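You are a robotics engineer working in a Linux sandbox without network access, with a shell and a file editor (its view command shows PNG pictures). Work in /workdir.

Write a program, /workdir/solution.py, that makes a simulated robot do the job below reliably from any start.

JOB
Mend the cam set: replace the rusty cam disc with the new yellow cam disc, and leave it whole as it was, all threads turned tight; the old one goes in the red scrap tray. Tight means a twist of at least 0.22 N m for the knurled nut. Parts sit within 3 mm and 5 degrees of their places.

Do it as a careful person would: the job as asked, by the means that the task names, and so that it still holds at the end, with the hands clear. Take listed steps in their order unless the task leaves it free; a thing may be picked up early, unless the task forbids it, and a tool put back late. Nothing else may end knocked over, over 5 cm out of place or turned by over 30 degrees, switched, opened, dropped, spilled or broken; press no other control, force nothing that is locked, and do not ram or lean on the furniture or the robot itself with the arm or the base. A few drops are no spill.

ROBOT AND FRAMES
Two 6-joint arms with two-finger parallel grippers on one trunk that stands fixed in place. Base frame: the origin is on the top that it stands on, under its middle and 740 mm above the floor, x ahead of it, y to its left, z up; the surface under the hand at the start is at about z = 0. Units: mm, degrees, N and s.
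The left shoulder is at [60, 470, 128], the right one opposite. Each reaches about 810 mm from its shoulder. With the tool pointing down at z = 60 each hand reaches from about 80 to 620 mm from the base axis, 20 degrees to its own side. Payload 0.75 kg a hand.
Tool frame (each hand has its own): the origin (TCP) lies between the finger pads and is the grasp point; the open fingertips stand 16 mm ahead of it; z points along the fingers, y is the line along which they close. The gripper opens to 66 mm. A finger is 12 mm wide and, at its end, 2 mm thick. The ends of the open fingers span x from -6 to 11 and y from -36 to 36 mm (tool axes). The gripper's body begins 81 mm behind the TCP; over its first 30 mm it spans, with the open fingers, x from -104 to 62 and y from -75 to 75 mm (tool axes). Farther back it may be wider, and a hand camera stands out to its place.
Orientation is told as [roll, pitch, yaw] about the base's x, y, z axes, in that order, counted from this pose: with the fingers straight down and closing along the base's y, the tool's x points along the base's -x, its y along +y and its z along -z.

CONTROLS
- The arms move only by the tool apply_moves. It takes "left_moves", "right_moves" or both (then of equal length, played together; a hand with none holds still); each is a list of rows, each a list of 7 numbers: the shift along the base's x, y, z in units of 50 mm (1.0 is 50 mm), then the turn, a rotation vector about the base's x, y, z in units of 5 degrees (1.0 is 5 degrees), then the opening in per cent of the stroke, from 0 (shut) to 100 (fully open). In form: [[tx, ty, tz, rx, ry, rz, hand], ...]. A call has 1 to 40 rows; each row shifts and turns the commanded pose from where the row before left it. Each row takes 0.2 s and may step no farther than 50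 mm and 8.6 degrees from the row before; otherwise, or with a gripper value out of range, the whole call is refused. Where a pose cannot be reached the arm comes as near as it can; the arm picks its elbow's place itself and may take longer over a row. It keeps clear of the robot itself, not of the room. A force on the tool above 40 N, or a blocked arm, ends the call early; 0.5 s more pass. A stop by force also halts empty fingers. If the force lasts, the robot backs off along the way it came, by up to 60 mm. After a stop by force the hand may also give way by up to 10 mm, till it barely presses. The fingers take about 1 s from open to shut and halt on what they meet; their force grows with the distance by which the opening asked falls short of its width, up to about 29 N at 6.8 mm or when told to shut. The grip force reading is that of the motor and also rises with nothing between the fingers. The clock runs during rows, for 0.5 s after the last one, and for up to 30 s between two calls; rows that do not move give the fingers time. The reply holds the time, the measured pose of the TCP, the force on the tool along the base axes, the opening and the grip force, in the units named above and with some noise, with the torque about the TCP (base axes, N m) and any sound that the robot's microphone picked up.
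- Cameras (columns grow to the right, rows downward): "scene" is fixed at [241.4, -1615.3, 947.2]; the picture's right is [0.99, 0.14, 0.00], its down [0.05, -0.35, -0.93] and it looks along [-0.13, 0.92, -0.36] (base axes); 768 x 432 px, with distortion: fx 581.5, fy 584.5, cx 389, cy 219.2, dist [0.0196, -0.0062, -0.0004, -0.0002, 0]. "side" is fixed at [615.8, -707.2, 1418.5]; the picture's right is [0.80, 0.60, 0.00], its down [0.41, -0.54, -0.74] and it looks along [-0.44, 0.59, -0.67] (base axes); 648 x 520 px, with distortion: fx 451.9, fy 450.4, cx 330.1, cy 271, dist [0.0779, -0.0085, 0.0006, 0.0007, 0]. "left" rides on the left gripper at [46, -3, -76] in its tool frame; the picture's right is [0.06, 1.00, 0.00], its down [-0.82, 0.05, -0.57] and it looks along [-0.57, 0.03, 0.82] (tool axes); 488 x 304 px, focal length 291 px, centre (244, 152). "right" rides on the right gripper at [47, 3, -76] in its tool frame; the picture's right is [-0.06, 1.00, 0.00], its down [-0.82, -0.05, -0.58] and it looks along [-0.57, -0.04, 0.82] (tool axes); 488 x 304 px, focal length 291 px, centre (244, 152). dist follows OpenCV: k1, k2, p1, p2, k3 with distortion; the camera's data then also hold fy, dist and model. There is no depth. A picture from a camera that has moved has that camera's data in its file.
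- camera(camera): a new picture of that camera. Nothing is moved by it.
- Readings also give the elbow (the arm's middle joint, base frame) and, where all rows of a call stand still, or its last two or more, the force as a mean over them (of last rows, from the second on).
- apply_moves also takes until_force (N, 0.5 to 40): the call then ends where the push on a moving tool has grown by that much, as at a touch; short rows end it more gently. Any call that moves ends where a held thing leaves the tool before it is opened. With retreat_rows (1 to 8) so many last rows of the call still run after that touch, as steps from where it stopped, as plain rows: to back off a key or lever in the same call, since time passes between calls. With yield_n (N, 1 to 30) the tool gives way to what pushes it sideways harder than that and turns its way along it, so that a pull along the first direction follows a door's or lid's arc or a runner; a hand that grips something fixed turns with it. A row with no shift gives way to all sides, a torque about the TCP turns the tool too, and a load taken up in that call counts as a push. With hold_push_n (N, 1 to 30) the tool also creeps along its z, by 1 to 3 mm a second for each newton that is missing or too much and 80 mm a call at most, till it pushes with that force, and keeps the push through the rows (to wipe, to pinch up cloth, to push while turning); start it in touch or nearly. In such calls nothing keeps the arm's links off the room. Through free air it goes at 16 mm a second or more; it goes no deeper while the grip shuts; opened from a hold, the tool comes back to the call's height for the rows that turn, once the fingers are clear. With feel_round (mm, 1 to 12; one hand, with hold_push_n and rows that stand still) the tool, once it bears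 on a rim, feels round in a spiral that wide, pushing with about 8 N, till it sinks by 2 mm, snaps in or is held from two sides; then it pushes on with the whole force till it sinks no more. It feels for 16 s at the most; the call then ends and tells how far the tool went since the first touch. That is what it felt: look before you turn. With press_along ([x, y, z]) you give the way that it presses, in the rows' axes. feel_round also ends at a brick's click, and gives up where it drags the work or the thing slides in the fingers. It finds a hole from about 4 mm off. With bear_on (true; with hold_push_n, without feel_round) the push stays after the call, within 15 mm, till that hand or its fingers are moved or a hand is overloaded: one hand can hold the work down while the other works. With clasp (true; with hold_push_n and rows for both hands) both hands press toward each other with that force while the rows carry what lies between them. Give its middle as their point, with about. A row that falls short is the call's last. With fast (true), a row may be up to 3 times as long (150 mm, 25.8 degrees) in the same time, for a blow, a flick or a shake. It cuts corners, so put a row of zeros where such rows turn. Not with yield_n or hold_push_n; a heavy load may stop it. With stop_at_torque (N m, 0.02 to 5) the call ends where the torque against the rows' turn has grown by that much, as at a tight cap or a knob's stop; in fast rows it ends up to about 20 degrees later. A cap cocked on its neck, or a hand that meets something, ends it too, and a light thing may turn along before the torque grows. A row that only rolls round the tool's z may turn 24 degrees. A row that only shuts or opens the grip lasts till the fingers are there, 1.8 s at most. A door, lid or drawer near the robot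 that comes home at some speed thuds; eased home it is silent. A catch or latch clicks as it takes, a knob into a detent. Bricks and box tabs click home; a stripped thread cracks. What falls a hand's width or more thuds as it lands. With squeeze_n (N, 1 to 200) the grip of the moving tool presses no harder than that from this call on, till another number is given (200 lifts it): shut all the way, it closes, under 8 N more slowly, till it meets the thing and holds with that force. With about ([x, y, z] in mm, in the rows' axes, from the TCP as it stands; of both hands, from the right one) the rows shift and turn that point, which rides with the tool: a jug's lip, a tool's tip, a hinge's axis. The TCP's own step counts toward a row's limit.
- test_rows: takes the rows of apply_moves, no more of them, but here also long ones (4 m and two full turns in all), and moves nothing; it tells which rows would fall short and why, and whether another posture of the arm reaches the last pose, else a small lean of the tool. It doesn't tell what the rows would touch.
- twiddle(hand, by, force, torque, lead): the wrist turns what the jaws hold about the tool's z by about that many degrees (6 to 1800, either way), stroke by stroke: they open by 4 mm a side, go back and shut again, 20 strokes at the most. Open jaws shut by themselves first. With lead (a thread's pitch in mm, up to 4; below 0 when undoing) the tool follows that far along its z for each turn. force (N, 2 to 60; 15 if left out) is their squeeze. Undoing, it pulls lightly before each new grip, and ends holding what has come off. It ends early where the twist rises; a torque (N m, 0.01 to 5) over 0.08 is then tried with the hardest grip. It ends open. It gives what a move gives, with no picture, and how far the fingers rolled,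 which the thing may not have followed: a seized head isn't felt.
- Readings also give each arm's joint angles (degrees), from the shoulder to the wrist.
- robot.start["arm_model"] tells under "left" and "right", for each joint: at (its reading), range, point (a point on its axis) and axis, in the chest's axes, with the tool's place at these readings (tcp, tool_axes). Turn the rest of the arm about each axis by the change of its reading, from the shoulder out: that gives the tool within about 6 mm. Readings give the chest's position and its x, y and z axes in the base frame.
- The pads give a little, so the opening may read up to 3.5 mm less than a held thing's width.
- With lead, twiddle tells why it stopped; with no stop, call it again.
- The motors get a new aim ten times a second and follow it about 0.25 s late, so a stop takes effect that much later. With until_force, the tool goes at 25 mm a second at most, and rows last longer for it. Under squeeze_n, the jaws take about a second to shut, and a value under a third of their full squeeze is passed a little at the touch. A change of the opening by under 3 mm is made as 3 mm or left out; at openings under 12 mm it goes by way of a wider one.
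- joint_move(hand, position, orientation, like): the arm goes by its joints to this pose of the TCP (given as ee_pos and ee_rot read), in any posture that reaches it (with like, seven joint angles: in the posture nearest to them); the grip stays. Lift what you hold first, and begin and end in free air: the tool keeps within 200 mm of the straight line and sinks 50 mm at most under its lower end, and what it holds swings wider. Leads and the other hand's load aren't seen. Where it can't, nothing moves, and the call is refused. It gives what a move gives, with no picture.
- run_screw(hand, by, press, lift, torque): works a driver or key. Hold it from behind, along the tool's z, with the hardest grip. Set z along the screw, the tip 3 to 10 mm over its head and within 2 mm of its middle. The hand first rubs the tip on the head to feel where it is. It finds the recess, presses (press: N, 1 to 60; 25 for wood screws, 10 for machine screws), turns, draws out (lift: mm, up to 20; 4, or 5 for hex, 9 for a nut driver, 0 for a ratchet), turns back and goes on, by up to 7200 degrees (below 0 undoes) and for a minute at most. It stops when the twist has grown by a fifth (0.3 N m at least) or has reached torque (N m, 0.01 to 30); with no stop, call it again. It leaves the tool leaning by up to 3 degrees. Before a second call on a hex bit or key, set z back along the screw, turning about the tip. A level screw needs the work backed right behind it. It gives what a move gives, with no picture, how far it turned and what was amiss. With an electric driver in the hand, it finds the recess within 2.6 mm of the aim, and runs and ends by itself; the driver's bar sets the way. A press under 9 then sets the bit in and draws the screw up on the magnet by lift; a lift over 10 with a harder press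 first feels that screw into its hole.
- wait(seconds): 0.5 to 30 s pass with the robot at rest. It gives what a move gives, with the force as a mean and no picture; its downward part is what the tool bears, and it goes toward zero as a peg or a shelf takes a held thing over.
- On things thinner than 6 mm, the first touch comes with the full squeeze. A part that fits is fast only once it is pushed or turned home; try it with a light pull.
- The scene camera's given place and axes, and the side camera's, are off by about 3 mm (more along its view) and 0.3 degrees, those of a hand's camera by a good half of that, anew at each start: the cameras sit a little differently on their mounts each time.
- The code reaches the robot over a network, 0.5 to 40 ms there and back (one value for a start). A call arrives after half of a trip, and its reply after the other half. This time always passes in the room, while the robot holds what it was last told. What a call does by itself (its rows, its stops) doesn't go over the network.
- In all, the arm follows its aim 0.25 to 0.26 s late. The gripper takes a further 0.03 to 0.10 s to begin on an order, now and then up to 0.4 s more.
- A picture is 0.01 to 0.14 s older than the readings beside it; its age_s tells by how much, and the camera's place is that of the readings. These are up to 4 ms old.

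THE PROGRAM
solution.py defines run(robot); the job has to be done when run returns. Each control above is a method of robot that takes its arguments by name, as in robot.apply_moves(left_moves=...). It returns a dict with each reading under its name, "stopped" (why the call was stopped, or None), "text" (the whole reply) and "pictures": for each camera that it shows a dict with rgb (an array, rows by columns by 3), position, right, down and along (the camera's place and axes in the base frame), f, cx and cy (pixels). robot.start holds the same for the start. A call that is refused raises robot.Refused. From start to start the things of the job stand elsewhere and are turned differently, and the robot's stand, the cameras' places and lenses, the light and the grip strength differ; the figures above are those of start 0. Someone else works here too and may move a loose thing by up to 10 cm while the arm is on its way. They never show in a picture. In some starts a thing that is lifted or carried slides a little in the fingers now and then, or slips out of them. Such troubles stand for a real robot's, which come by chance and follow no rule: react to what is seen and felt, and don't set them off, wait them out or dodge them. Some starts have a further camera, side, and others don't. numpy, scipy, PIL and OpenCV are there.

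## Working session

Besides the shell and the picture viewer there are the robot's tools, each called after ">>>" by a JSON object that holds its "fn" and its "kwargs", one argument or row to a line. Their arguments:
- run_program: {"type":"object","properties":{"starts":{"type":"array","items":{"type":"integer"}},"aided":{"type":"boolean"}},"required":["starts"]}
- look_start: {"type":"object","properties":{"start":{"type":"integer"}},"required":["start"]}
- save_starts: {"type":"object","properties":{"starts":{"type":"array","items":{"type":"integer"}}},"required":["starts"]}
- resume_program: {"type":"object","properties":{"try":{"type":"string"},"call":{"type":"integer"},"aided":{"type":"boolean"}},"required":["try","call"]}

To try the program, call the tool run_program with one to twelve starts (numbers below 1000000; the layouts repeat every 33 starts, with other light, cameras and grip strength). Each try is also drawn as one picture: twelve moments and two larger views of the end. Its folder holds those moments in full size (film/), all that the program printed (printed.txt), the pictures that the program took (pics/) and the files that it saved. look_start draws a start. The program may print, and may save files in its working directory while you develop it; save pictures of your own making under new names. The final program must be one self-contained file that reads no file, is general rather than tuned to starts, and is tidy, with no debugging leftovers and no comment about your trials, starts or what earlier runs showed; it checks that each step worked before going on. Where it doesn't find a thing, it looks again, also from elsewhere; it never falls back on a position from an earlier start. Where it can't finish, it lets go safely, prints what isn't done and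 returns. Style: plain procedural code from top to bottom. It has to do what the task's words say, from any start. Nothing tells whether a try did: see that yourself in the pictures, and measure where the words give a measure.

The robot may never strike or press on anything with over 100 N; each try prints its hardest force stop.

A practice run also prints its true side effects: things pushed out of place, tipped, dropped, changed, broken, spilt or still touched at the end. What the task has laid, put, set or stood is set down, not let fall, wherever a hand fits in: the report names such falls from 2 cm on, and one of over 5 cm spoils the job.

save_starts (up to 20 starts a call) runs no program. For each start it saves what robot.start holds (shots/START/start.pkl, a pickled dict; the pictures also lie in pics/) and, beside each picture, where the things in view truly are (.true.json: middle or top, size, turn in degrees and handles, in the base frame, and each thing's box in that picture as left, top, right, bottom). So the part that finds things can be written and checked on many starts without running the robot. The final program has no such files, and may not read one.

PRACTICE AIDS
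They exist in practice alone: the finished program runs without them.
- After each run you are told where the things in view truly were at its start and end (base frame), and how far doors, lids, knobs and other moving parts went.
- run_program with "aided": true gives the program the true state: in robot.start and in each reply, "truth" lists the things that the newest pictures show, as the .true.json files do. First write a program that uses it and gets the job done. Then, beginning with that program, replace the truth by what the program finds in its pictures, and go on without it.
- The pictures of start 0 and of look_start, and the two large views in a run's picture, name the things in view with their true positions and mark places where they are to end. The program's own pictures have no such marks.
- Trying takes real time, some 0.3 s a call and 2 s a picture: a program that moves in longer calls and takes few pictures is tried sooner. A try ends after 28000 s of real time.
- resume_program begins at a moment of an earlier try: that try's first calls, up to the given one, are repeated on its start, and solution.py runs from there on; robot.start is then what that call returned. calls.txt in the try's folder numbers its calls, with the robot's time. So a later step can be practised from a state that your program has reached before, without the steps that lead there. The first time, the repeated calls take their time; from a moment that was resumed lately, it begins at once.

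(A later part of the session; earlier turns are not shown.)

```bash
cd /workdir && cat room.py motion.py
```

```text
from parts import *

# ---------------------------------------------------------------- keeping clear of things
# Balls (x, y, z, radius) that cover the hand in its own axes, beginning with the fingers and what they may hold.
FINGER_BALLS = [(2, 36, 8, 8), (2, -36, 8, 8), (26, 0, 10, 8), (-26, 0, 10, 8), (0, 42, -18, 16), (0, -42, -18, 16), (0, 46, -50, 22), (0, -46, -50, 22)]
HAND_BALLS = np.array(FINGER_BALLS + [(0, y, -98, 28) for y in (-50, -18, 18, 50)]
                      + [(-50, 0, -118, 28), (-84, 0, -106, 30), (46, 0, -86, 18), (0, 0, -135, 40), (0, 0, -168, 36), (0, 0, -200, 36)], float)
# The trunk as rods (end, end, radius).
TRUNK = [((0, 0, 0), (0, 0, 30), 50), ((0, 0, 60), (0, 0, 90), 36), ((0, 0, 100), (-175, 0, 570), 20), ((-175, 0, 690), (-100, 0, 680), 55)]
# The leaflet is a wedge: half its length, and its cross-section (y, z) from the front edge over the top to the back.
LEAFLET_HALF, LEAFLET_SECTION = 210.0, np.array([(-97.0, 0.0), (53.0, 265.0), (97.0, 0.0)])
TRAY_HALF, TRAY_HEIGHT, TRAY_FLOOR = np.array([75.0, 60.0]), 30.0, 4.0
JOINT_LOW, JOINT_HIGH = np.array([-150, -80, 34, -120, 15, -170]), np.array([150, 68, 160, 120, 123, 170])


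def arm_balls(arm, q):
    """Centres and radii of balls that cover the arm at the joint angles q, the hand's first."""
    elbow, wrist = chain(arm["shoulder"], q + arm["errors"][:6])[:2]
    point, axes = true_tool(arm, q)
    crook = arm["shoulder"] + (turn(2, q[..., 0]) @ turn(1, q[..., 1]))[..., 2] * 300
    links = [wrist + t * (elbow - wrist) for t in np.arange(1, 11) / 10] + [crook + t * (arm["shoulder"] - crook) for t in np.arange(5) / 8]
    hand = point[..., None, :] + HAND_BALLS[:, :3] @ np.swapaxes(axes, -1, -2)
    return np.concatenate([hand, np.stack(links, axis=-2)], axis=-2), np.r_[HAND_BALLS[:, 3], [27] * 9, 36, [30] * 5]


def to_segment(points, a, b):
    a, b = np.asarray(a, float), np.asarray(b, float)
    t = np.clip((points - a) @ (b - a) / np.dot(b - a, b - a), 0, 1)
    return np.linalg.norm(points - a - t[..., None] * (b - a), axis=-1)


def to_cylinder(points, place, radius, height):
    out = np.linalg.norm(points[..., :2] - place[:2], axis=-1) - radius
    return np.hypot(np.maximum(out, 0), np.maximum(points[..., 2] - height, 0))


def to_leaflet(points, pose):
    x, y, z = np.moveaxis((points - pose * [1, 1, 0]) @ turn(2, pose[2]), -1, 0)
    front, top, back = LEAFLET_SECTION
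    across = np.minimum(*(to_segment(np.stack([y, z], axis=-1), foot, top) for foot in (front, back)))
    inside = z < np.interp(y, *LEAFLET_SECTION.T)
    return np.hypot(np.maximum(np.abs(x) - LEAFLET_HALF, 0), np.where(inside, 0, across))


def to_tray(points, pose):
    local = (points - pose * [1, 1, 0]) @ turn(2, pose[2])
    return np.linalg.norm(np.maximum(np.abs(local) - [*TRAY_HALF, TRAY_HEIGHT], 0), axis=-1)


def distances(world, points):
    """How far the points are from each thing on the table, less a margin for that thing."""
    parts, stack = world["parts"], world["stack"]
    pile = max([48] + [part["centre"][2] for part in parts if part["on_shaft"]])
    gaps = {"trunk": np.min([to_segment(points, a, b) - r for a, b, r in TRUNK], axis=0) - 8,
            "bases": np.min([to_cylinder(points, arm["shoulder"], 105, 120) for arm in world["arms"]], axis=0) - 10,
            "leaflet": to_leaflet(points, world["leaflet"]) - 10,
            "tray": to_tray(points, world["tray"]) - 5,
            "stack": np.min([to_cylinder(points, stack, *size) for size in ((51, 14), (37, min(pile, 92)), (19, pile), (10, THREAD_TOP))], axis=0) - 3}
    for part in parts:
        if not part["on_shaft"] and not part["held"]:
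            gaps[part["name"]] = to_cylinder(points, part["centre"], radius_of(part["kind"]) - 4, part["centre"][2])
    return gaps


def room_round(world, arm, q, touching=(), alone=False):
    """The least room (mm) round the arm at the joint angles q. The fingers may meet the things named as touching.
    Alone, it takes no heed of the other arm."""
    centres, radii = arm_balls(arm, q)
    gaps = dict(distances(world, centres), table=centres[..., 2] - 6)
    for other in world["arms"]:
        if other is not arm and not alone:
            gaps["other arm"] = cKDTree(arm_balls(other, other["q"])[0]).query(centres)[0] - 60
    return np.min([(gap - radii)[..., len(FINGER_BALLS) if name in touching else 0:].min(axis=-1) for name, gap in gaps.items()], axis=0)


def clearance(world, arm, q, touching=()):
    """How far a pose is from touching anything or from a joint's limit, once the other arm has made way."""
    return np.minimum(room_round(world, arm, q, touching, True), 3.0 * np.minimum(q - JOINT_LOW, JOINT_HIGH - q).min(axis=-1))
from room import *

# ---------------------------------------------------------------- moving
# How far a joint's command leads its reading before friction lets it move, and how far gravity offsets it.
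SLACK = np.array([0.35, 0.5, 0.42, 0.12, 0.13, 0.2])
SAG = np.array([0.0, -0.6, -0.4, 0.0, -0.15, 0.0])
STROKE = 66.0
HIGH = 310.0  # at this height the fingers pass over everything on the table


def take_readings(arm, reply):
    side = arm["side"]
    arm["read"] = (np.array(reply[side + "_ee_pos"], float),
                   Rotation.from_euler("xyz", reply[side + "_ee_rot"], degrees=True).as_matrix() @ TOOL_DOWN)
    arm["q"] = joints(arm["shoulder"], *arm["read"])
    arm["twist"] = float(reply[side + "_moment"][2])
    arm["opening"] = float(reply[side + "_opening"])


def make_arm(start, side):
    shoulder = np.array(start["chest position"], float) + start["arm_model"][side]["point"][1]
    arm = {"side": side, "shoulder": shoulder, "errors": np.zeros(len(ERROR_SPREAD)), "grip": 100.0, "hold": None, "views": [], "tuned": False, "shots": [],
           "sight_shot": np.zeros(0, int), "sight_mark": np.zeros(0, int), "sight_ray": np.zeros((0, 2))}
    take_readings(arm, start)
    view = make_view(start["pictures"][side])
    point, axes = arm["aim"] = arm["read"]
    arm["home"] = (np.r_[point[:2], HIGH], axes)
    arm["mount"] = (axes.T @ (view["at"] - point), axes.T @ view["axes"])
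    arm["focal"] = view["focal"]
    return arm


def tool_now(arm):
    return true_tool(arm, arm["q"])


def joints_for(arm, point, axes):
    return joints(arm["shoulder"], *motor_pose(arm, point, axes))


def drive(robot, arm, path, free=True, **options):
    """Takes the joints along a path, a row a step, and tells if a stop that was asked for ended it. The rows count
    from the commanded pose, which is not reported: it is tracked, and set right by the readings when the hand is free."""
    lead = SLACK * np.clip(np.diff(np.vstack([arm["q"], path]), axis=0) / 0.12, -1, 1)
    aims, longest = [arm["aim"]], 2.9 if options.get("fast") else 1
    for point, axes in zip(*chain(arm["shoulder"], path + lead + SAG)[2:]):
        (start, start_axes), swing = aims[-1], to_rotvec(axes @ aims[-1][1].T)
        n = int(max(np.linalg.norm(point - start) / 49, np.linalg.norm(swing) / 8.4) / longest) + 1
        aims += [(start + t * (point - start), from_rotvec(t * swing) @ start_axes) for t in np.arange(1, n + 1) / n]
    for first in range(0, len(aims) - 1, 40):
        batch = aims[first:first + 41]
        rows = [np.r_[(b[0] - a[0]) / 50, to_rotvec(b[1] @ a[1].T) / 5, arm["grip"]].tolist() for a, b in zip(batch, batch[1:])]
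        reply = robot.apply_moves(**{arm["side"] + "_moves": rows}, **options)
        take_readings(arm, reply)
        if reply["stopped"]:
            arm["aim"] = arm["read"]
            if "row's line" in reply["text"]:
                point, axes = min(batch, key=lambda aim: np.linalg.norm(aim[0] - arm["read"][0]))
                arm["aim"] = (np.r_[point[:2], arm["read"][0][2]], axes)
            if "left the tool" in reply["stopped"] or not options.keys() & {"until_force", "stop_at_torque"}:
                raise RuntimeError(reply["stopped"])
            return True
    arm["aim"] = aims[-1]
    if free:
        lag = np.clip(joints(arm["shoulder"], *arm["aim"]) - SAG - arm["q"], -SLACK, SLACK)
        arm["aim"] = chain(arm["shoulder"], arm["q"] + SAG + lag)[2:]
    return False


def set_fingers(robot, arm, opening, wait=True):
    arm["grip"] = float(min(100 * opening / STROKE, 100))
    if wait:
        take_readings(arm, robot.apply_moves(**{arm["side"] + "_moves": [[0, 0, 0, 0, 0, 0, arm["grip"]]]}))


def line_to(arm, point, axes, step=15.0):
    """A joint path along the straight line from where the tool is."""
    start, start_axes = tool_now(arm)
    swing = to_rotvec(axes @ start_axes.T)
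    n = int(max(np.linalg.norm(point - start) / step, np.linalg.norm(swing) / 6)) + 1
    t = np.arange(1, n + 1)[:, None] / n
    return joints_for(arm, start + t * (point - start), from_rotvec(t * swing) @ start_axes)


def settle(robot, arm, point, axes, within, step=15.0):
    """Goes straight to a nearby pose and corrects until the tool is there."""
    for k in range(9):
        now, now_axes = tool_now(arm)
        off = max(np.linalg.norm(now - point), np.linalg.norm(to_rotvec(now_axes @ axes.T)))
        if off < within * (1 + 0.12 * k):
            return
        if off > 6 and k > 2:
            raise RuntimeError("the hand is held back")
        drive(robot, arm, line_to(arm, point, axes, step))


def feel_down(robot, arm, point, axes, force):
    """Lowers the tool toward a pose until it bears on something. Tells how far above the pose it stays."""
    drive(robot, arm, line_to(arm, point - 8 * UP, axes, 5.0), free=False, until_force=force)
    return tool_now(arm)[0][2] - point[2]


def rise(robot, arm, height, step=15.0):
    point, axes = tool_now(arm)
    if point[2] < height:
        drive(robot, arm, line_to(arm, np.array([point[0], point[1], height]), axes, step))


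def rows_needed(arm, a, b):
    """About how many rows the straight way between two sets of joint angles takes."""
    points, axes = chain(arm["shoulder"], a + (b - a) * np.linspace(0, 1, 7).reshape((-1,) + (1,) * np.ndim(a + b)))[2:]
    cosines = (np.sum(axes[1:] * axes[:-1], axis=(-1, -2)) - 1) / 2
    return np.maximum(np.linalg.norm(np.diff(points, axis=0), axis=-1) / 38, np.degrees(np.arccos(np.clip(cosines, -1, 1))) / 7.2).sum(axis=0)


def follow(robot, arm, corners):
    """Goes by the joints from corner to corner."""
    path = []
    for a, b in zip([arm["q"], *corners], corners):
        n = int(rows_needed(arm, a, b)) + 1
        path += [a + (b - a) * k / n for k in range(1, n + 1)]
    drive(robot, arm, np.array(path))


def waypoints(world, arm, goal, spare):
    """Joint angles of clear poses above both ends of a way, and of some spare ones scattered round it."""
    ends, poses = np.array([arm["q"], goal]), []
    for q, point, axes in zip(ends, *chain(arm["shoulder"], ends)[2:]):
        out = (point - arm["shoulder"]) * [1, 1, 0]
        for height, reach in ((point[2] + 40, 999), (160, 999), (215, 999), (265, 480), (HIGH, 430), (HIGH, 330), (HIGH, 220), (140, 220)):
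            place = arm["shoulder"] * [1, 1, 0] + min(reach / np.linalg.norm(out), 1) * out + max(height, point[2]) * UP
            poses += [joints(arm["shoulder"], place, upper) for upper in ([axes] if height < HIGH else [axes, tool_axes(q[0])])]
    dice = np.random.default_rng(spare)
    scattered = ends[0] + dice.uniform(-0.3, 1.3, (8 * spare, 6)) * (ends[1] - ends[0]) + dice.normal(0, [15, 15, 20, 8, 20, 30], (8 * spare, 6))
    poses, scattered = (np.array(qs)[clearance(world, arm, np.array(qs)) > least] for qs, least in ((poses, 6), (scattered, 15)))
    return np.vstack([ends, poses, scattered[chain(arm["shoulder"], scattered)[3][:, 2, 2] < -0.6][:spare]])


def plan_route(world, arm, goal, spare, margin):
    """Corners (joint angles) of the shortest way to the goal that keeps the margin clear, or None."""
    nodes = waypoints(world, arm, goal, spare)
    room = room_round(world, arm, nodes)
    cost, checked = rows_needed(arm, nodes[:, None], nodes[None]) + 1.0, set()
    while True:
        before = dijkstra(cost, indices=0, return_predecessors=True)[1]
        if before[1] < 0:
            return None
        route = [1]
        while route[0] != 0:
            route.insert(0, before[route[0]])
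        legs = [leg for leg in zip(route, route[1:]) if leg not in checked]
        if not legs:
            return nodes[route[1:]]
        for a, b in legs:
            t = np.linspace(0, 1, int(3 * cost[a, b]) + 3)
            wanted = np.minimum(margin, np.minimum(room[a] + 4 * t * cost[a, b], room[b] + 4 * (1 - t) * cost[a, b]) - 3)
            if np.all(room_round(world, arm, nodes[a] + t[:, None] * (nodes[b] - nodes[a])) >= wanted):
                checked.add((a, b))
            else:
                cost[a, b] = cost[b, a] = 0


def travel(robot, world, arm, point, axes):
    """Takes the tool to a pose by a clear way. Tells if there was one."""
    for spare, margin in ((1, 14), (50, 14), (110, 7)):
        corners = plan_route(world, arm, joints_for(arm, point, axes), spare, margin)
        if corners is not None:
            follow(robot, arm, corners)
            return True
    return False
```

```bash
cd /workdir && cat survey.py handle.py
```

```text
from motion import *

# ---------------------------------------------------------------- the first survey of the table
AREA_X, AREA_Y = np.arange(-450.0, 851.0, 5.0), np.arange(-700.0, 701.0, 5.0)
AREA = np.stack([*np.meshgrid(AREA_X, AREA_Y), np.zeros((len(AREA_Y), len(AREA_X)))], axis=-1)


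def read_map(view, picture, points):
    """A one-channel picture's values at points in the base frame (two leading indices); 0 outside of it."""
    uv = project(view, points).astype(np.float32)
    return cv2.remap(picture.astype(np.float32), uv[..., 0], uv[..., 1], cv2.INTER_LINEAR)


def area_map(view, kind, z):
    """How well the colour at each cell of the table's area, at height z, suits the kind (0 to 1)."""
    return read_map(view, np.maximum(likeness(kind, cv2.GaussianBlur(view["rgb"].astype(np.float32), (0, 0), 0.8)), 0), AREA + z * UP)


def blur(cells, mm):
    return cv2.GaussianBlur(cells, (0, 0), mm / 5.0)


def best_cell(cells):
    k = np.unravel_index(np.argmax(cells), cells.shape)
    return AREA[k].copy(), float(cells[k])


def find_leaflet(views, stack):
    """Place and yaw of the leaflet, which faces the cam set: where it covers the most white and the least table."""
    maps = []
    for view in views:
        rgb, table = cv2.GaussianBlur(view["rgb"].astype(np.float32), (0, 0), 1.0), table_mask(view["rgb"])
        level = np.median(rgb[table][:, 1]) if table.sum() > 500 else 130.0
        plain = (np.ptp(rgb, axis=-1) < 0.17 * rgb.max(axis=-1)) & (rgb[..., 0] > 0.97 * rgb[..., 2] - 12)
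        white = plain * np.clip((rgb[..., 1] / level - 0.75) / 0.4, 0, 1)
        maps.append(np.where(table, -1.0, 1.2 * white - 0.2).astype(np.float32) * view["trust"])
    front, top, back = LEAFLET_SECTION
    sheets = [[(-LEAFLET_HALF, *front), (LEAFLET_HALF, *front), (LEAFLET_HALF, *end), (-LEAFLET_HALF, *end)] for end in (top, back)]
    gussets = [[(x, *front), (x, *(0.25 * front + 0.75 * top)), (x, *back), (x, *back)] for x in (-130, 130)]
    faces = np.array(sheets + gussets)
    card = np.array([(x, *(front + t * (top - front))) for x in np.linspace(-0.95, 0.95, 9) * LEAFLET_HALF for t in np.linspace(0.05, 0.95, 7)])

    def placed(points, pose):
        return points @ np.swapaxes(turn(2, pose[..., 2]), -1, -2) + pose[..., None, :] * [1, 1, 0]

    def covered(pose, scales):
        total = 0.0
        for view, picture, scale in zip(views, maps, scales):
            mask = np.zeros(picture.shape, np.uint8)
            for face in project(view, placed(faces, pose)):
                if np.abs(face).max() < 8000:
                    cv2.fillConvexPoly(mask, np.round(face * 8).astype(np.int32), 1, shift=3)
            total += cv2.mean(picture, mask)[0] * cv2.countNonZero(mask) * scale
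        return total

    places = AREA[::5, ::5].reshape(-1, 3)
    places = places[np.abs(np.linalg.norm(places - stack, axis=1) - 400) < 250]
    facing = np.degrees(np.arctan2(*(stack - places).T[1::-1])) + 90
    poses = np.vstack([places + np.outer(facing + aside, UP) for aside in range(-40, 41, 8)])
    value = sum(read_map(view, picture, placed(card, poses)).mean(axis=1) for view, picture in zip(views, maps))
    poses = poses[np.argsort(-value)[:60]]
    scales = [(max(np.linalg.norm(view["at"] - poses[0] * [1, 1, 0]), 400) / view["focal"][0] / 350) ** 2 for view in views]
    pose = max(poses, key=lambda pose: covered(pose, scales))
    for size in (25, 10):
        pose = minimize(lambda pose: -covered(pose, scales), pose, method="Nelder-Mead",
                        options={"initial_simplex": pose + np.vstack([np.zeros(3), np.diag([size, size, size / 4])]), "maxfev": 70}).x
    return pose, covered(pose, scales)


def find_tray(views):
    """Middle and yaw of the red tray, and how well it shows."""
    red = sum(area_map(view, "red", 18) * view["trust"] for view in views)
    u, v = np.meshgrid(np.arange(-24, 25) * 5.0, np.arange(-24, 25) * 5.0)
    found = []
    for yaw in range(0, 180, 6):
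        along, across = np.abs(np.stack([u, v], axis=-1) @ turn(2, yaw)[:2, :2]).transpose(2, 0, 1)
        out = np.maximum(along - 75, across - 60)
        inside, around = out < 0, (out > 3) & (out < 25)
        place, score = best_cell(cv2.filter2D(red, -1, inside / inside.sum() - 0.7 * around / around.sum()))
        found.append((score, yaw, *place))
    score, yaw, *place = max(found)
    return np.array(place), yaw, score


def find_stack(views):
    """Where the red, green and blue discs show above each other, and how well."""
    total = 0
    for view in views:
        red = area_map(view, "red", 90)
        red = np.clip(8 * (blur(red, 16) - 1.5 * blur(red, 45)), 0, 1)
        green, blue = (np.clip(14 * blur(area_map(view, kind, z), 20), 0, 1) for kind, z in (("green", 70), ("blue", 36)))
        table = np.clip(3 * blur(read_map(view, table_mask(view["rgb"]), AREA), 40), 0, 1)
        total = total + view["trust"] * red * (0.3 + green + blue) * table
    return best_cell(total)


def find_yellow(views):
    yellow = sum(area_map(view, "yellow", 8) * view["trust"] * np.clip(2 * blur(read_map(view, table_mask(view["rgb"]), AREA), 35), 0, 1) for view in views)
    return best_cell(blur(yellow, 18) - blur(yellow, 50))


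def map_bare_table(views):
    """For each cell of the table's area, how far it is from the nearest thing or edge."""
    bare = np.zeros(AREA.shape[:2], bool)
    for view in views:
        table = cv2.morphologyEx(table_mask(view["rgb"]).astype(np.uint8), cv2.MORPH_CLOSE, np.ones((7, 7), np.uint8))
        bare |= (read_map(view, table, AREA) > 0.5) & (np.linalg.norm(AREA - view["at"], axis=-1) < 650)
    return 5.0 * cv2.distanceTransform(np.pad(bare, 1).astype(np.uint8), cv2.DIST_L2, 5)[1:-1, 1:-1]
from survey import *

# ---------------------------------------------------------------- finding, taking and putting down a part
# How far a part may be off its guessed pose (mm, degrees) when it lies flat, and when it is between the fingers.
LYING, GRIPPED = [5, 5, 0.05, 0.05, 0.05, 10], [3, 3, 3, 0.7, 6, 6]
CLEAR = THREAD_TOP + 13


def thickness(part):
    return SHAPES[part["kind"]]["thick"]


def reach_of(arm, points):
    return np.linalg.norm((points - arm["shoulder"])[..., :2], axis=-1)


def make_way(robot, world, arm):
    """Sends the other arm back to where it began."""
    for other in world["arms"]:
        if other is not arm and reach_of(other, other["read"][0] - other["home"][0] + other["shoulder"]) > 40:
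            go_to(robot, world, other, *other["home"])


def go_to(robot, world, arm, point, axes):
    if not travel(robot, world, arm, point, axes):
        raise RuntimeError("there is no clear way for the " + arm["side"] + " arm")


def look_at(robot, world, arm, target, distance, yaw=None):
    """A picture of the target from a clear pose that is near, or near the given yaw; None if there is no such pose."""
    make_way(robot, world, arm)
    yaws, leans = np.reshape(np.meshgrid(np.arange(0, 360, 15), (10, 0, -15, -30, -45)), (2, -1))
    axes = tool_axes(yaws, leans)
    rays = axes @ [-0.36, 0, 0.93] * distance
    points = target - rays - axes @ arm["mount"][0]
    q = joints_for(arm, points, axes)
    gaps = distances(world, target - np.linspace(0.25, 1, 9)[:, None, None] * rays)
    hidden = np.maximum(25 - np.min([gaps[name] for name in ("trunk", "leaflet", "stack")], axis=(0, 1)), 0)
    cost = rows_needed(arm, arm["q"], q) + 0.3 * np.abs(leans) + 0.6 * hidden + (0 if yaw is None else 0.4 * np.abs(wrap(yaws - yaw)))
    cost[clearance(world, arm, q) < (8 if arm["tuned"] else 25)] = np.inf
    for k in np.argsort(cost)[:5]:
        if np.isfinite(cost[k]) and travel(robot, world, arm, points[k], axes[k]):
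            return look(robot, arm)
    return None


def study(robot, world, arm, target):
    """Pictures of a place from several sides, from which the arm also learns its errors."""
    swing, views, known = joints(arm["shoulder"], target, TOOL_DOWN)[0], [], 0
    for aside, distance in ((0, 270), (75, 210), (-75, 210), (0, 170), (40, 300), (-40, 300), (130, 230), (-130, 230)):
        view = look_at(robot, world, arm, target, distance, swing + aside)
        if view is not None:
            views.append(view)
            known += learn_from(arm, view)
        if known >= 4:
            arm["tuned"], arm["views"] = True, arm["views"] + views
            return [place_view(arm, view) for view in arm["views"]][-len(views):]
    raise RuntimeError("the marks on the table are not to be seen")


def places_of_others(world, part):
    return [other["centre"] for other in world["parts"] if other is not part and other["sure"] and not other["held"]]


def sight(world, view, part):
    """Corrects the pose of a part on the table from a near picture. Tells if the part is in it."""
    others = places_of_others(world, part)
    found = spot_part(view, part["kind"], part["centre"], part["axes"], 14, 12, LYING, others=others) if part["sure"] else None
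    if found is None or found[2] < 0.62:
        found = spot_part(view, part["kind"], part["centre"], part["axes"], 29, 180, LYING, others=others)
    part["sure"] = found is not None
    if part["sure"]:
        part["centre"], part["axes"] = found[:2]
    return part["sure"]


def locate(robot, world, part):
    """Seeks a part on the table: where it was last, round that place, and then wherever the arms can look."""
    last = np.r_[part["centre"][:2], thickness(part)]
    around = last + turn(2, np.arange(0, 360, 60)) @ [150, 0, 0]
    everywhere = AREA[::36, ::36][world["bare"][::36, ::36] > 0] + thickness(part) * UP
    for target in [last, *around, *sorted(everywhere, key=lambda target: np.linalg.norm(target - last))]:
        arm = min(world["arms"], key=lambda arm: reach_of(arm, target) - 130 * (arm is world["worker"]))
        if not arm["tuned"]:
            study(robot, world, arm, target)
        view = look_at(robot, world, arm, target, 300)
        others = places_of_others(world, part)
        for _ in range(0 if view is None else 2):
            yaws = np.arange(0, 360, 15) if SHAPES[part["kind"]]["flat"] else [0]
            score, part["centre"], _ = match_shape([view], part["kind"], target, np.eye(3), 170, yaws, others)
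            near = look_at(robot, world, arm, part["centre"], 145) if score > 0.3 else None
            if near is not None and sight(world, near, part):
                return
            others.append(part["centre"])
    part["centre"] = last
    raise RuntimeError("it is nowhere on the table")


def vantage(point, axes):
    """A place above a gripping pose from which the hand's camera has the whole part in view."""
    return point + 36 * UP + 14 * axes[..., 0]


def choose_hold(world, arm, part, leans, seat=None):
    """The best way for an arm to take the part where it is, and to bring it to its seat if that is given; or None."""
    holds = holds_for(part["kind"], leans)
    holds["axes"] = holds["axes"] @ (MIRROR if np.linalg.det(part["axes"]) < 0 else np.eye(3))
    cost, q, room = holds["cost"], arm["q"], np.inf
    for centre, axes in [(part["centre"], part["axes"])] + ([seat] if seat else []):
        points, tools = tool_for(holds, centre, axes)
        on_shaft = centre[2] > 30
        above = points + (CLEAR - part["seat"]) * UP if on_shaft else vantage(points, tools)
        for share in (0, 0.5, 1):
            q, before = joints_for(arm, points + share * (above - points), tools), q
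            touching = () if share == 1 else ("stack",) if on_shaft else ("table", "tray", part["name"])
            room = np.minimum(room, clearance(world, arm, q, touching))
            cost = cost + 0.5 * rows_needed(arm, before, q)
    cost = np.where(room > 0, cost + 2 * np.maximum(10 - room, 0), np.inf)
    k = np.argmin(cost)
    return dict({key: holds[key][k] for key in holds}, cost=cost[k], part=part) if np.isfinite(cost[k]) else None


def shut_on(robot, arm, hold):
    """Lowers the open fingers round the part and shuts them. Tells if what they hold is as wide as the part."""
    part = hold["part"]
    point, axes = tool_for(hold, part["centre"], part["axes"])
    settle(robot, arm, point + 13 * UP, axes, 1.4)
    settle(robot, arm, point, axes, 0.9)
    set_fingers(robot, arm, 0)
    if -6 < arm["opening"] - hold["width"] < 2.5:
        arm["hold"], part["held"] = hold, True
    else:
        set_fingers(robot, arm, hold["width"] + 12)
    return part["held"]


def let_go(robot, arm):
    hold, arm["hold"] = arm["hold"], None
    point, axes = tool_now(arm)
    hold["part"].update(held=False, centre=point + axes @ hold["centre"])
    set_fingers(robot, arm, hold["width"] + 12)


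def pick_up(robot, world, arm, hold):
    """Takes a part from the table after a last look from right above it. Tells if it was still there."""
    part = hold["part"]
    point, axes = tool_for(hold, part["centre"], part["axes"])
    make_way(robot, world, arm)
    set_fingers(robot, arm, STROKE, wait=False)
    go_to(robot, world, arm, vantage(point, axes), axes)
    expected = part["axes"]
    if not sight(world, look(robot, arm), part) or np.abs(part["axes"] - expected).max() > 0.25:
        return False
    if np.linalg.norm(tool_for(hold, part["centre"], part["axes"])[0] - point) > 14:
        return False
    set_fingers(robot, arm, hold["width"] + 16, wait=False)
    if not shut_on(robot, arm, hold):
        raise RuntimeError("the fingers missed it")
    rise(robot, arm, 50)
    return True


def check_hold(robot, arm):
    """Measures how the part sits between the fingers. Tells if it sits well enough to go on the shaft."""
    hold, view = arm["hold"], look(robot, arm)
    point, axes = view["tool"]
    keyed = SHAPES[hold["part"]["kind"]]["flat"] is not None
    spread = GRIPPED if keyed else GRIPPED[:4] + [1.5, 6]
    found = spot_part(view, hold["part"]["kind"], point + axes @ hold["centre"], axes @ hold["axes"], 10, 12, spread, axes)
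    if found is not None:
        hold["centre"], hold["axes"] = axes.T @ (found[0] - point), axes.T @ found[1] if keyed else hold["axes"]
    return found is not None and hold["axes"][2, 2] < -0.97


def lower_onto(robot, arm, point, axes):
    """Sets the held part down by touch. Tells if it came to rest at about the height of the pose."""
    for force in (5, 9):
        if feel_down(robot, arm, point, axes, force) < 2.5 + 0.35 * (force - 5):
            return True
    return False


def parking_poses(world, arm, taker):
    """Free places (top centre, axes) for the held part, the best first, from which the taker can pick it up again."""
    hold, part = arm["hold"], arm["hold"]["part"]
    spots, bare = AREA[::3, ::3].reshape(-1, 3), world["bare"][::3, ::3].ravel() - radius_of(part["kind"])
    room = np.min(list(distances(world, spots + 8 * UP).values()), axis=0) - radius_of(part["kind"])
    cost = (0.5 * np.linalg.norm(spots - world["stack"], axis=1) + np.maximum(40 - bare, 0) + 2.5 * np.maximum(40 - room, 0)
            + sum(np.maximum(np.abs(reach_of(one, spots) - 340) - 110, 0) for one in (arm, taker)) / 2)
    free = (bare > 12) & (room > 14) & (reach_of(taker, spots) < 620) & (reach_of(arm, spots) < 560 + 200 * np.linalg.norm(hold["axes"][2, :2]))
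    order = np.flatnonzero(free)[np.argsort(cost[free])[:120]]
    yaws = np.arange(0, 360, 15)
    centres, axes = spots[order, None] + thickness(part) * UP, turn(2, yaws) @ (MIRROR if np.linalg.det(hold["axes"]) < 0 else np.eye(3))
    ways = tool_axes(np.tile(yaws[::2], 2), np.repeat([0, -24], 12))
    access = np.mean(clearance(world, taker, joints_for(taker, spots[order, None] + 18 * UP + np.zeros((24, 3)), ways), ("table",)) > 5, axis=1)
    points, tools = tool_for(hold, centres, axes)
    q = joints_for(arm, points, tools)
    room = np.minimum(clearance(world, arm, q, ("table",)), clearance(world, arm, joints_for(arm, vantage(points, tools), tools)))
    cost = (cost[order] - 90 * access)[:, None] + rows_needed(arm, arm["q"], q) + 3 * np.maximum(18 - room, 0)
    cost[(room < 5) | (access[:, None] < 0.12)] = np.inf
    return [(centres[i, 0], axes[np.argmin(cost[i])]) for i in np.argsort(cost.min(axis=1)) if np.isfinite(cost[i].min())]


def park(robot, world, arm, taker):
    """Sets the held part down on a free place and sees that it lies there."""
    part = arm["hold"]["part"]
    for centre, axes in parking_poses(world, arm, taker)[:6]:
        point, tool = tool_for(arm["hold"], centre, axes)
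        if not travel(robot, world, arm, point + 24 * UP, tool):
            continue
        if not lower_onto(robot, arm, point, tool):
            world["bare"] = np.minimum(world["bare"], np.linalg.norm((AREA - centre)[..., :2], axis=-1) - 40)
            raise RuntimeError("something is in the way on the table")
        let_go(robot, arm)
        part.update(centre=centre, axes=axes)
        rise(robot, arm, point[2] + 20)
        drive(robot, arm, line_to(arm, vantage(point, tool), tool))
        if not sight(world, look(robot, arm), part):
            locate(robot, world, part)
        return
    raise RuntimeError("there is no free place for it")


def fetch(robot, world, arm, part, seat=None):
    """Takes a part from the table in a hold that suits its seat. If there is none, an arm first lays it nearer."""
    for _ in range(8):
        holder = next((one for one in world["arms"] if one["hold"]), None)
        if holder:
            if holder is arm and not holder["hold"].get("passing"):
                return
            park(robot, world, holder, arm)
        if not part["sure"]:
            locate(robot, world, part)
        if np.linalg.det(part["axes"]) < 0 and seat:
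            raise RuntimeError("it lies face down")
        ways = [(one, choose_hold(world, one, part, [0, -12, -24, -36])) for one in world["arms"]]
        ways = [(one, dict(hold, passing=True)) for one, hold in ways if hold]
        direct = choose_hold(world, arm, part, [0], seat)
        if not direct and not ways:
            raise RuntimeError("no hand can get at it")
        taker, hold = (arm, direct) if direct else min(ways, key=lambda way: way[1]["cost"] - 40 * (way[0] is arm))
        if taker["tuned"]:
            pick_up(robot, world, taker, hold)
        else:
            sight(world, study(robot, world, taker, part["centre"])[-1], part)
    raise RuntimeError("it could not be taken")
```

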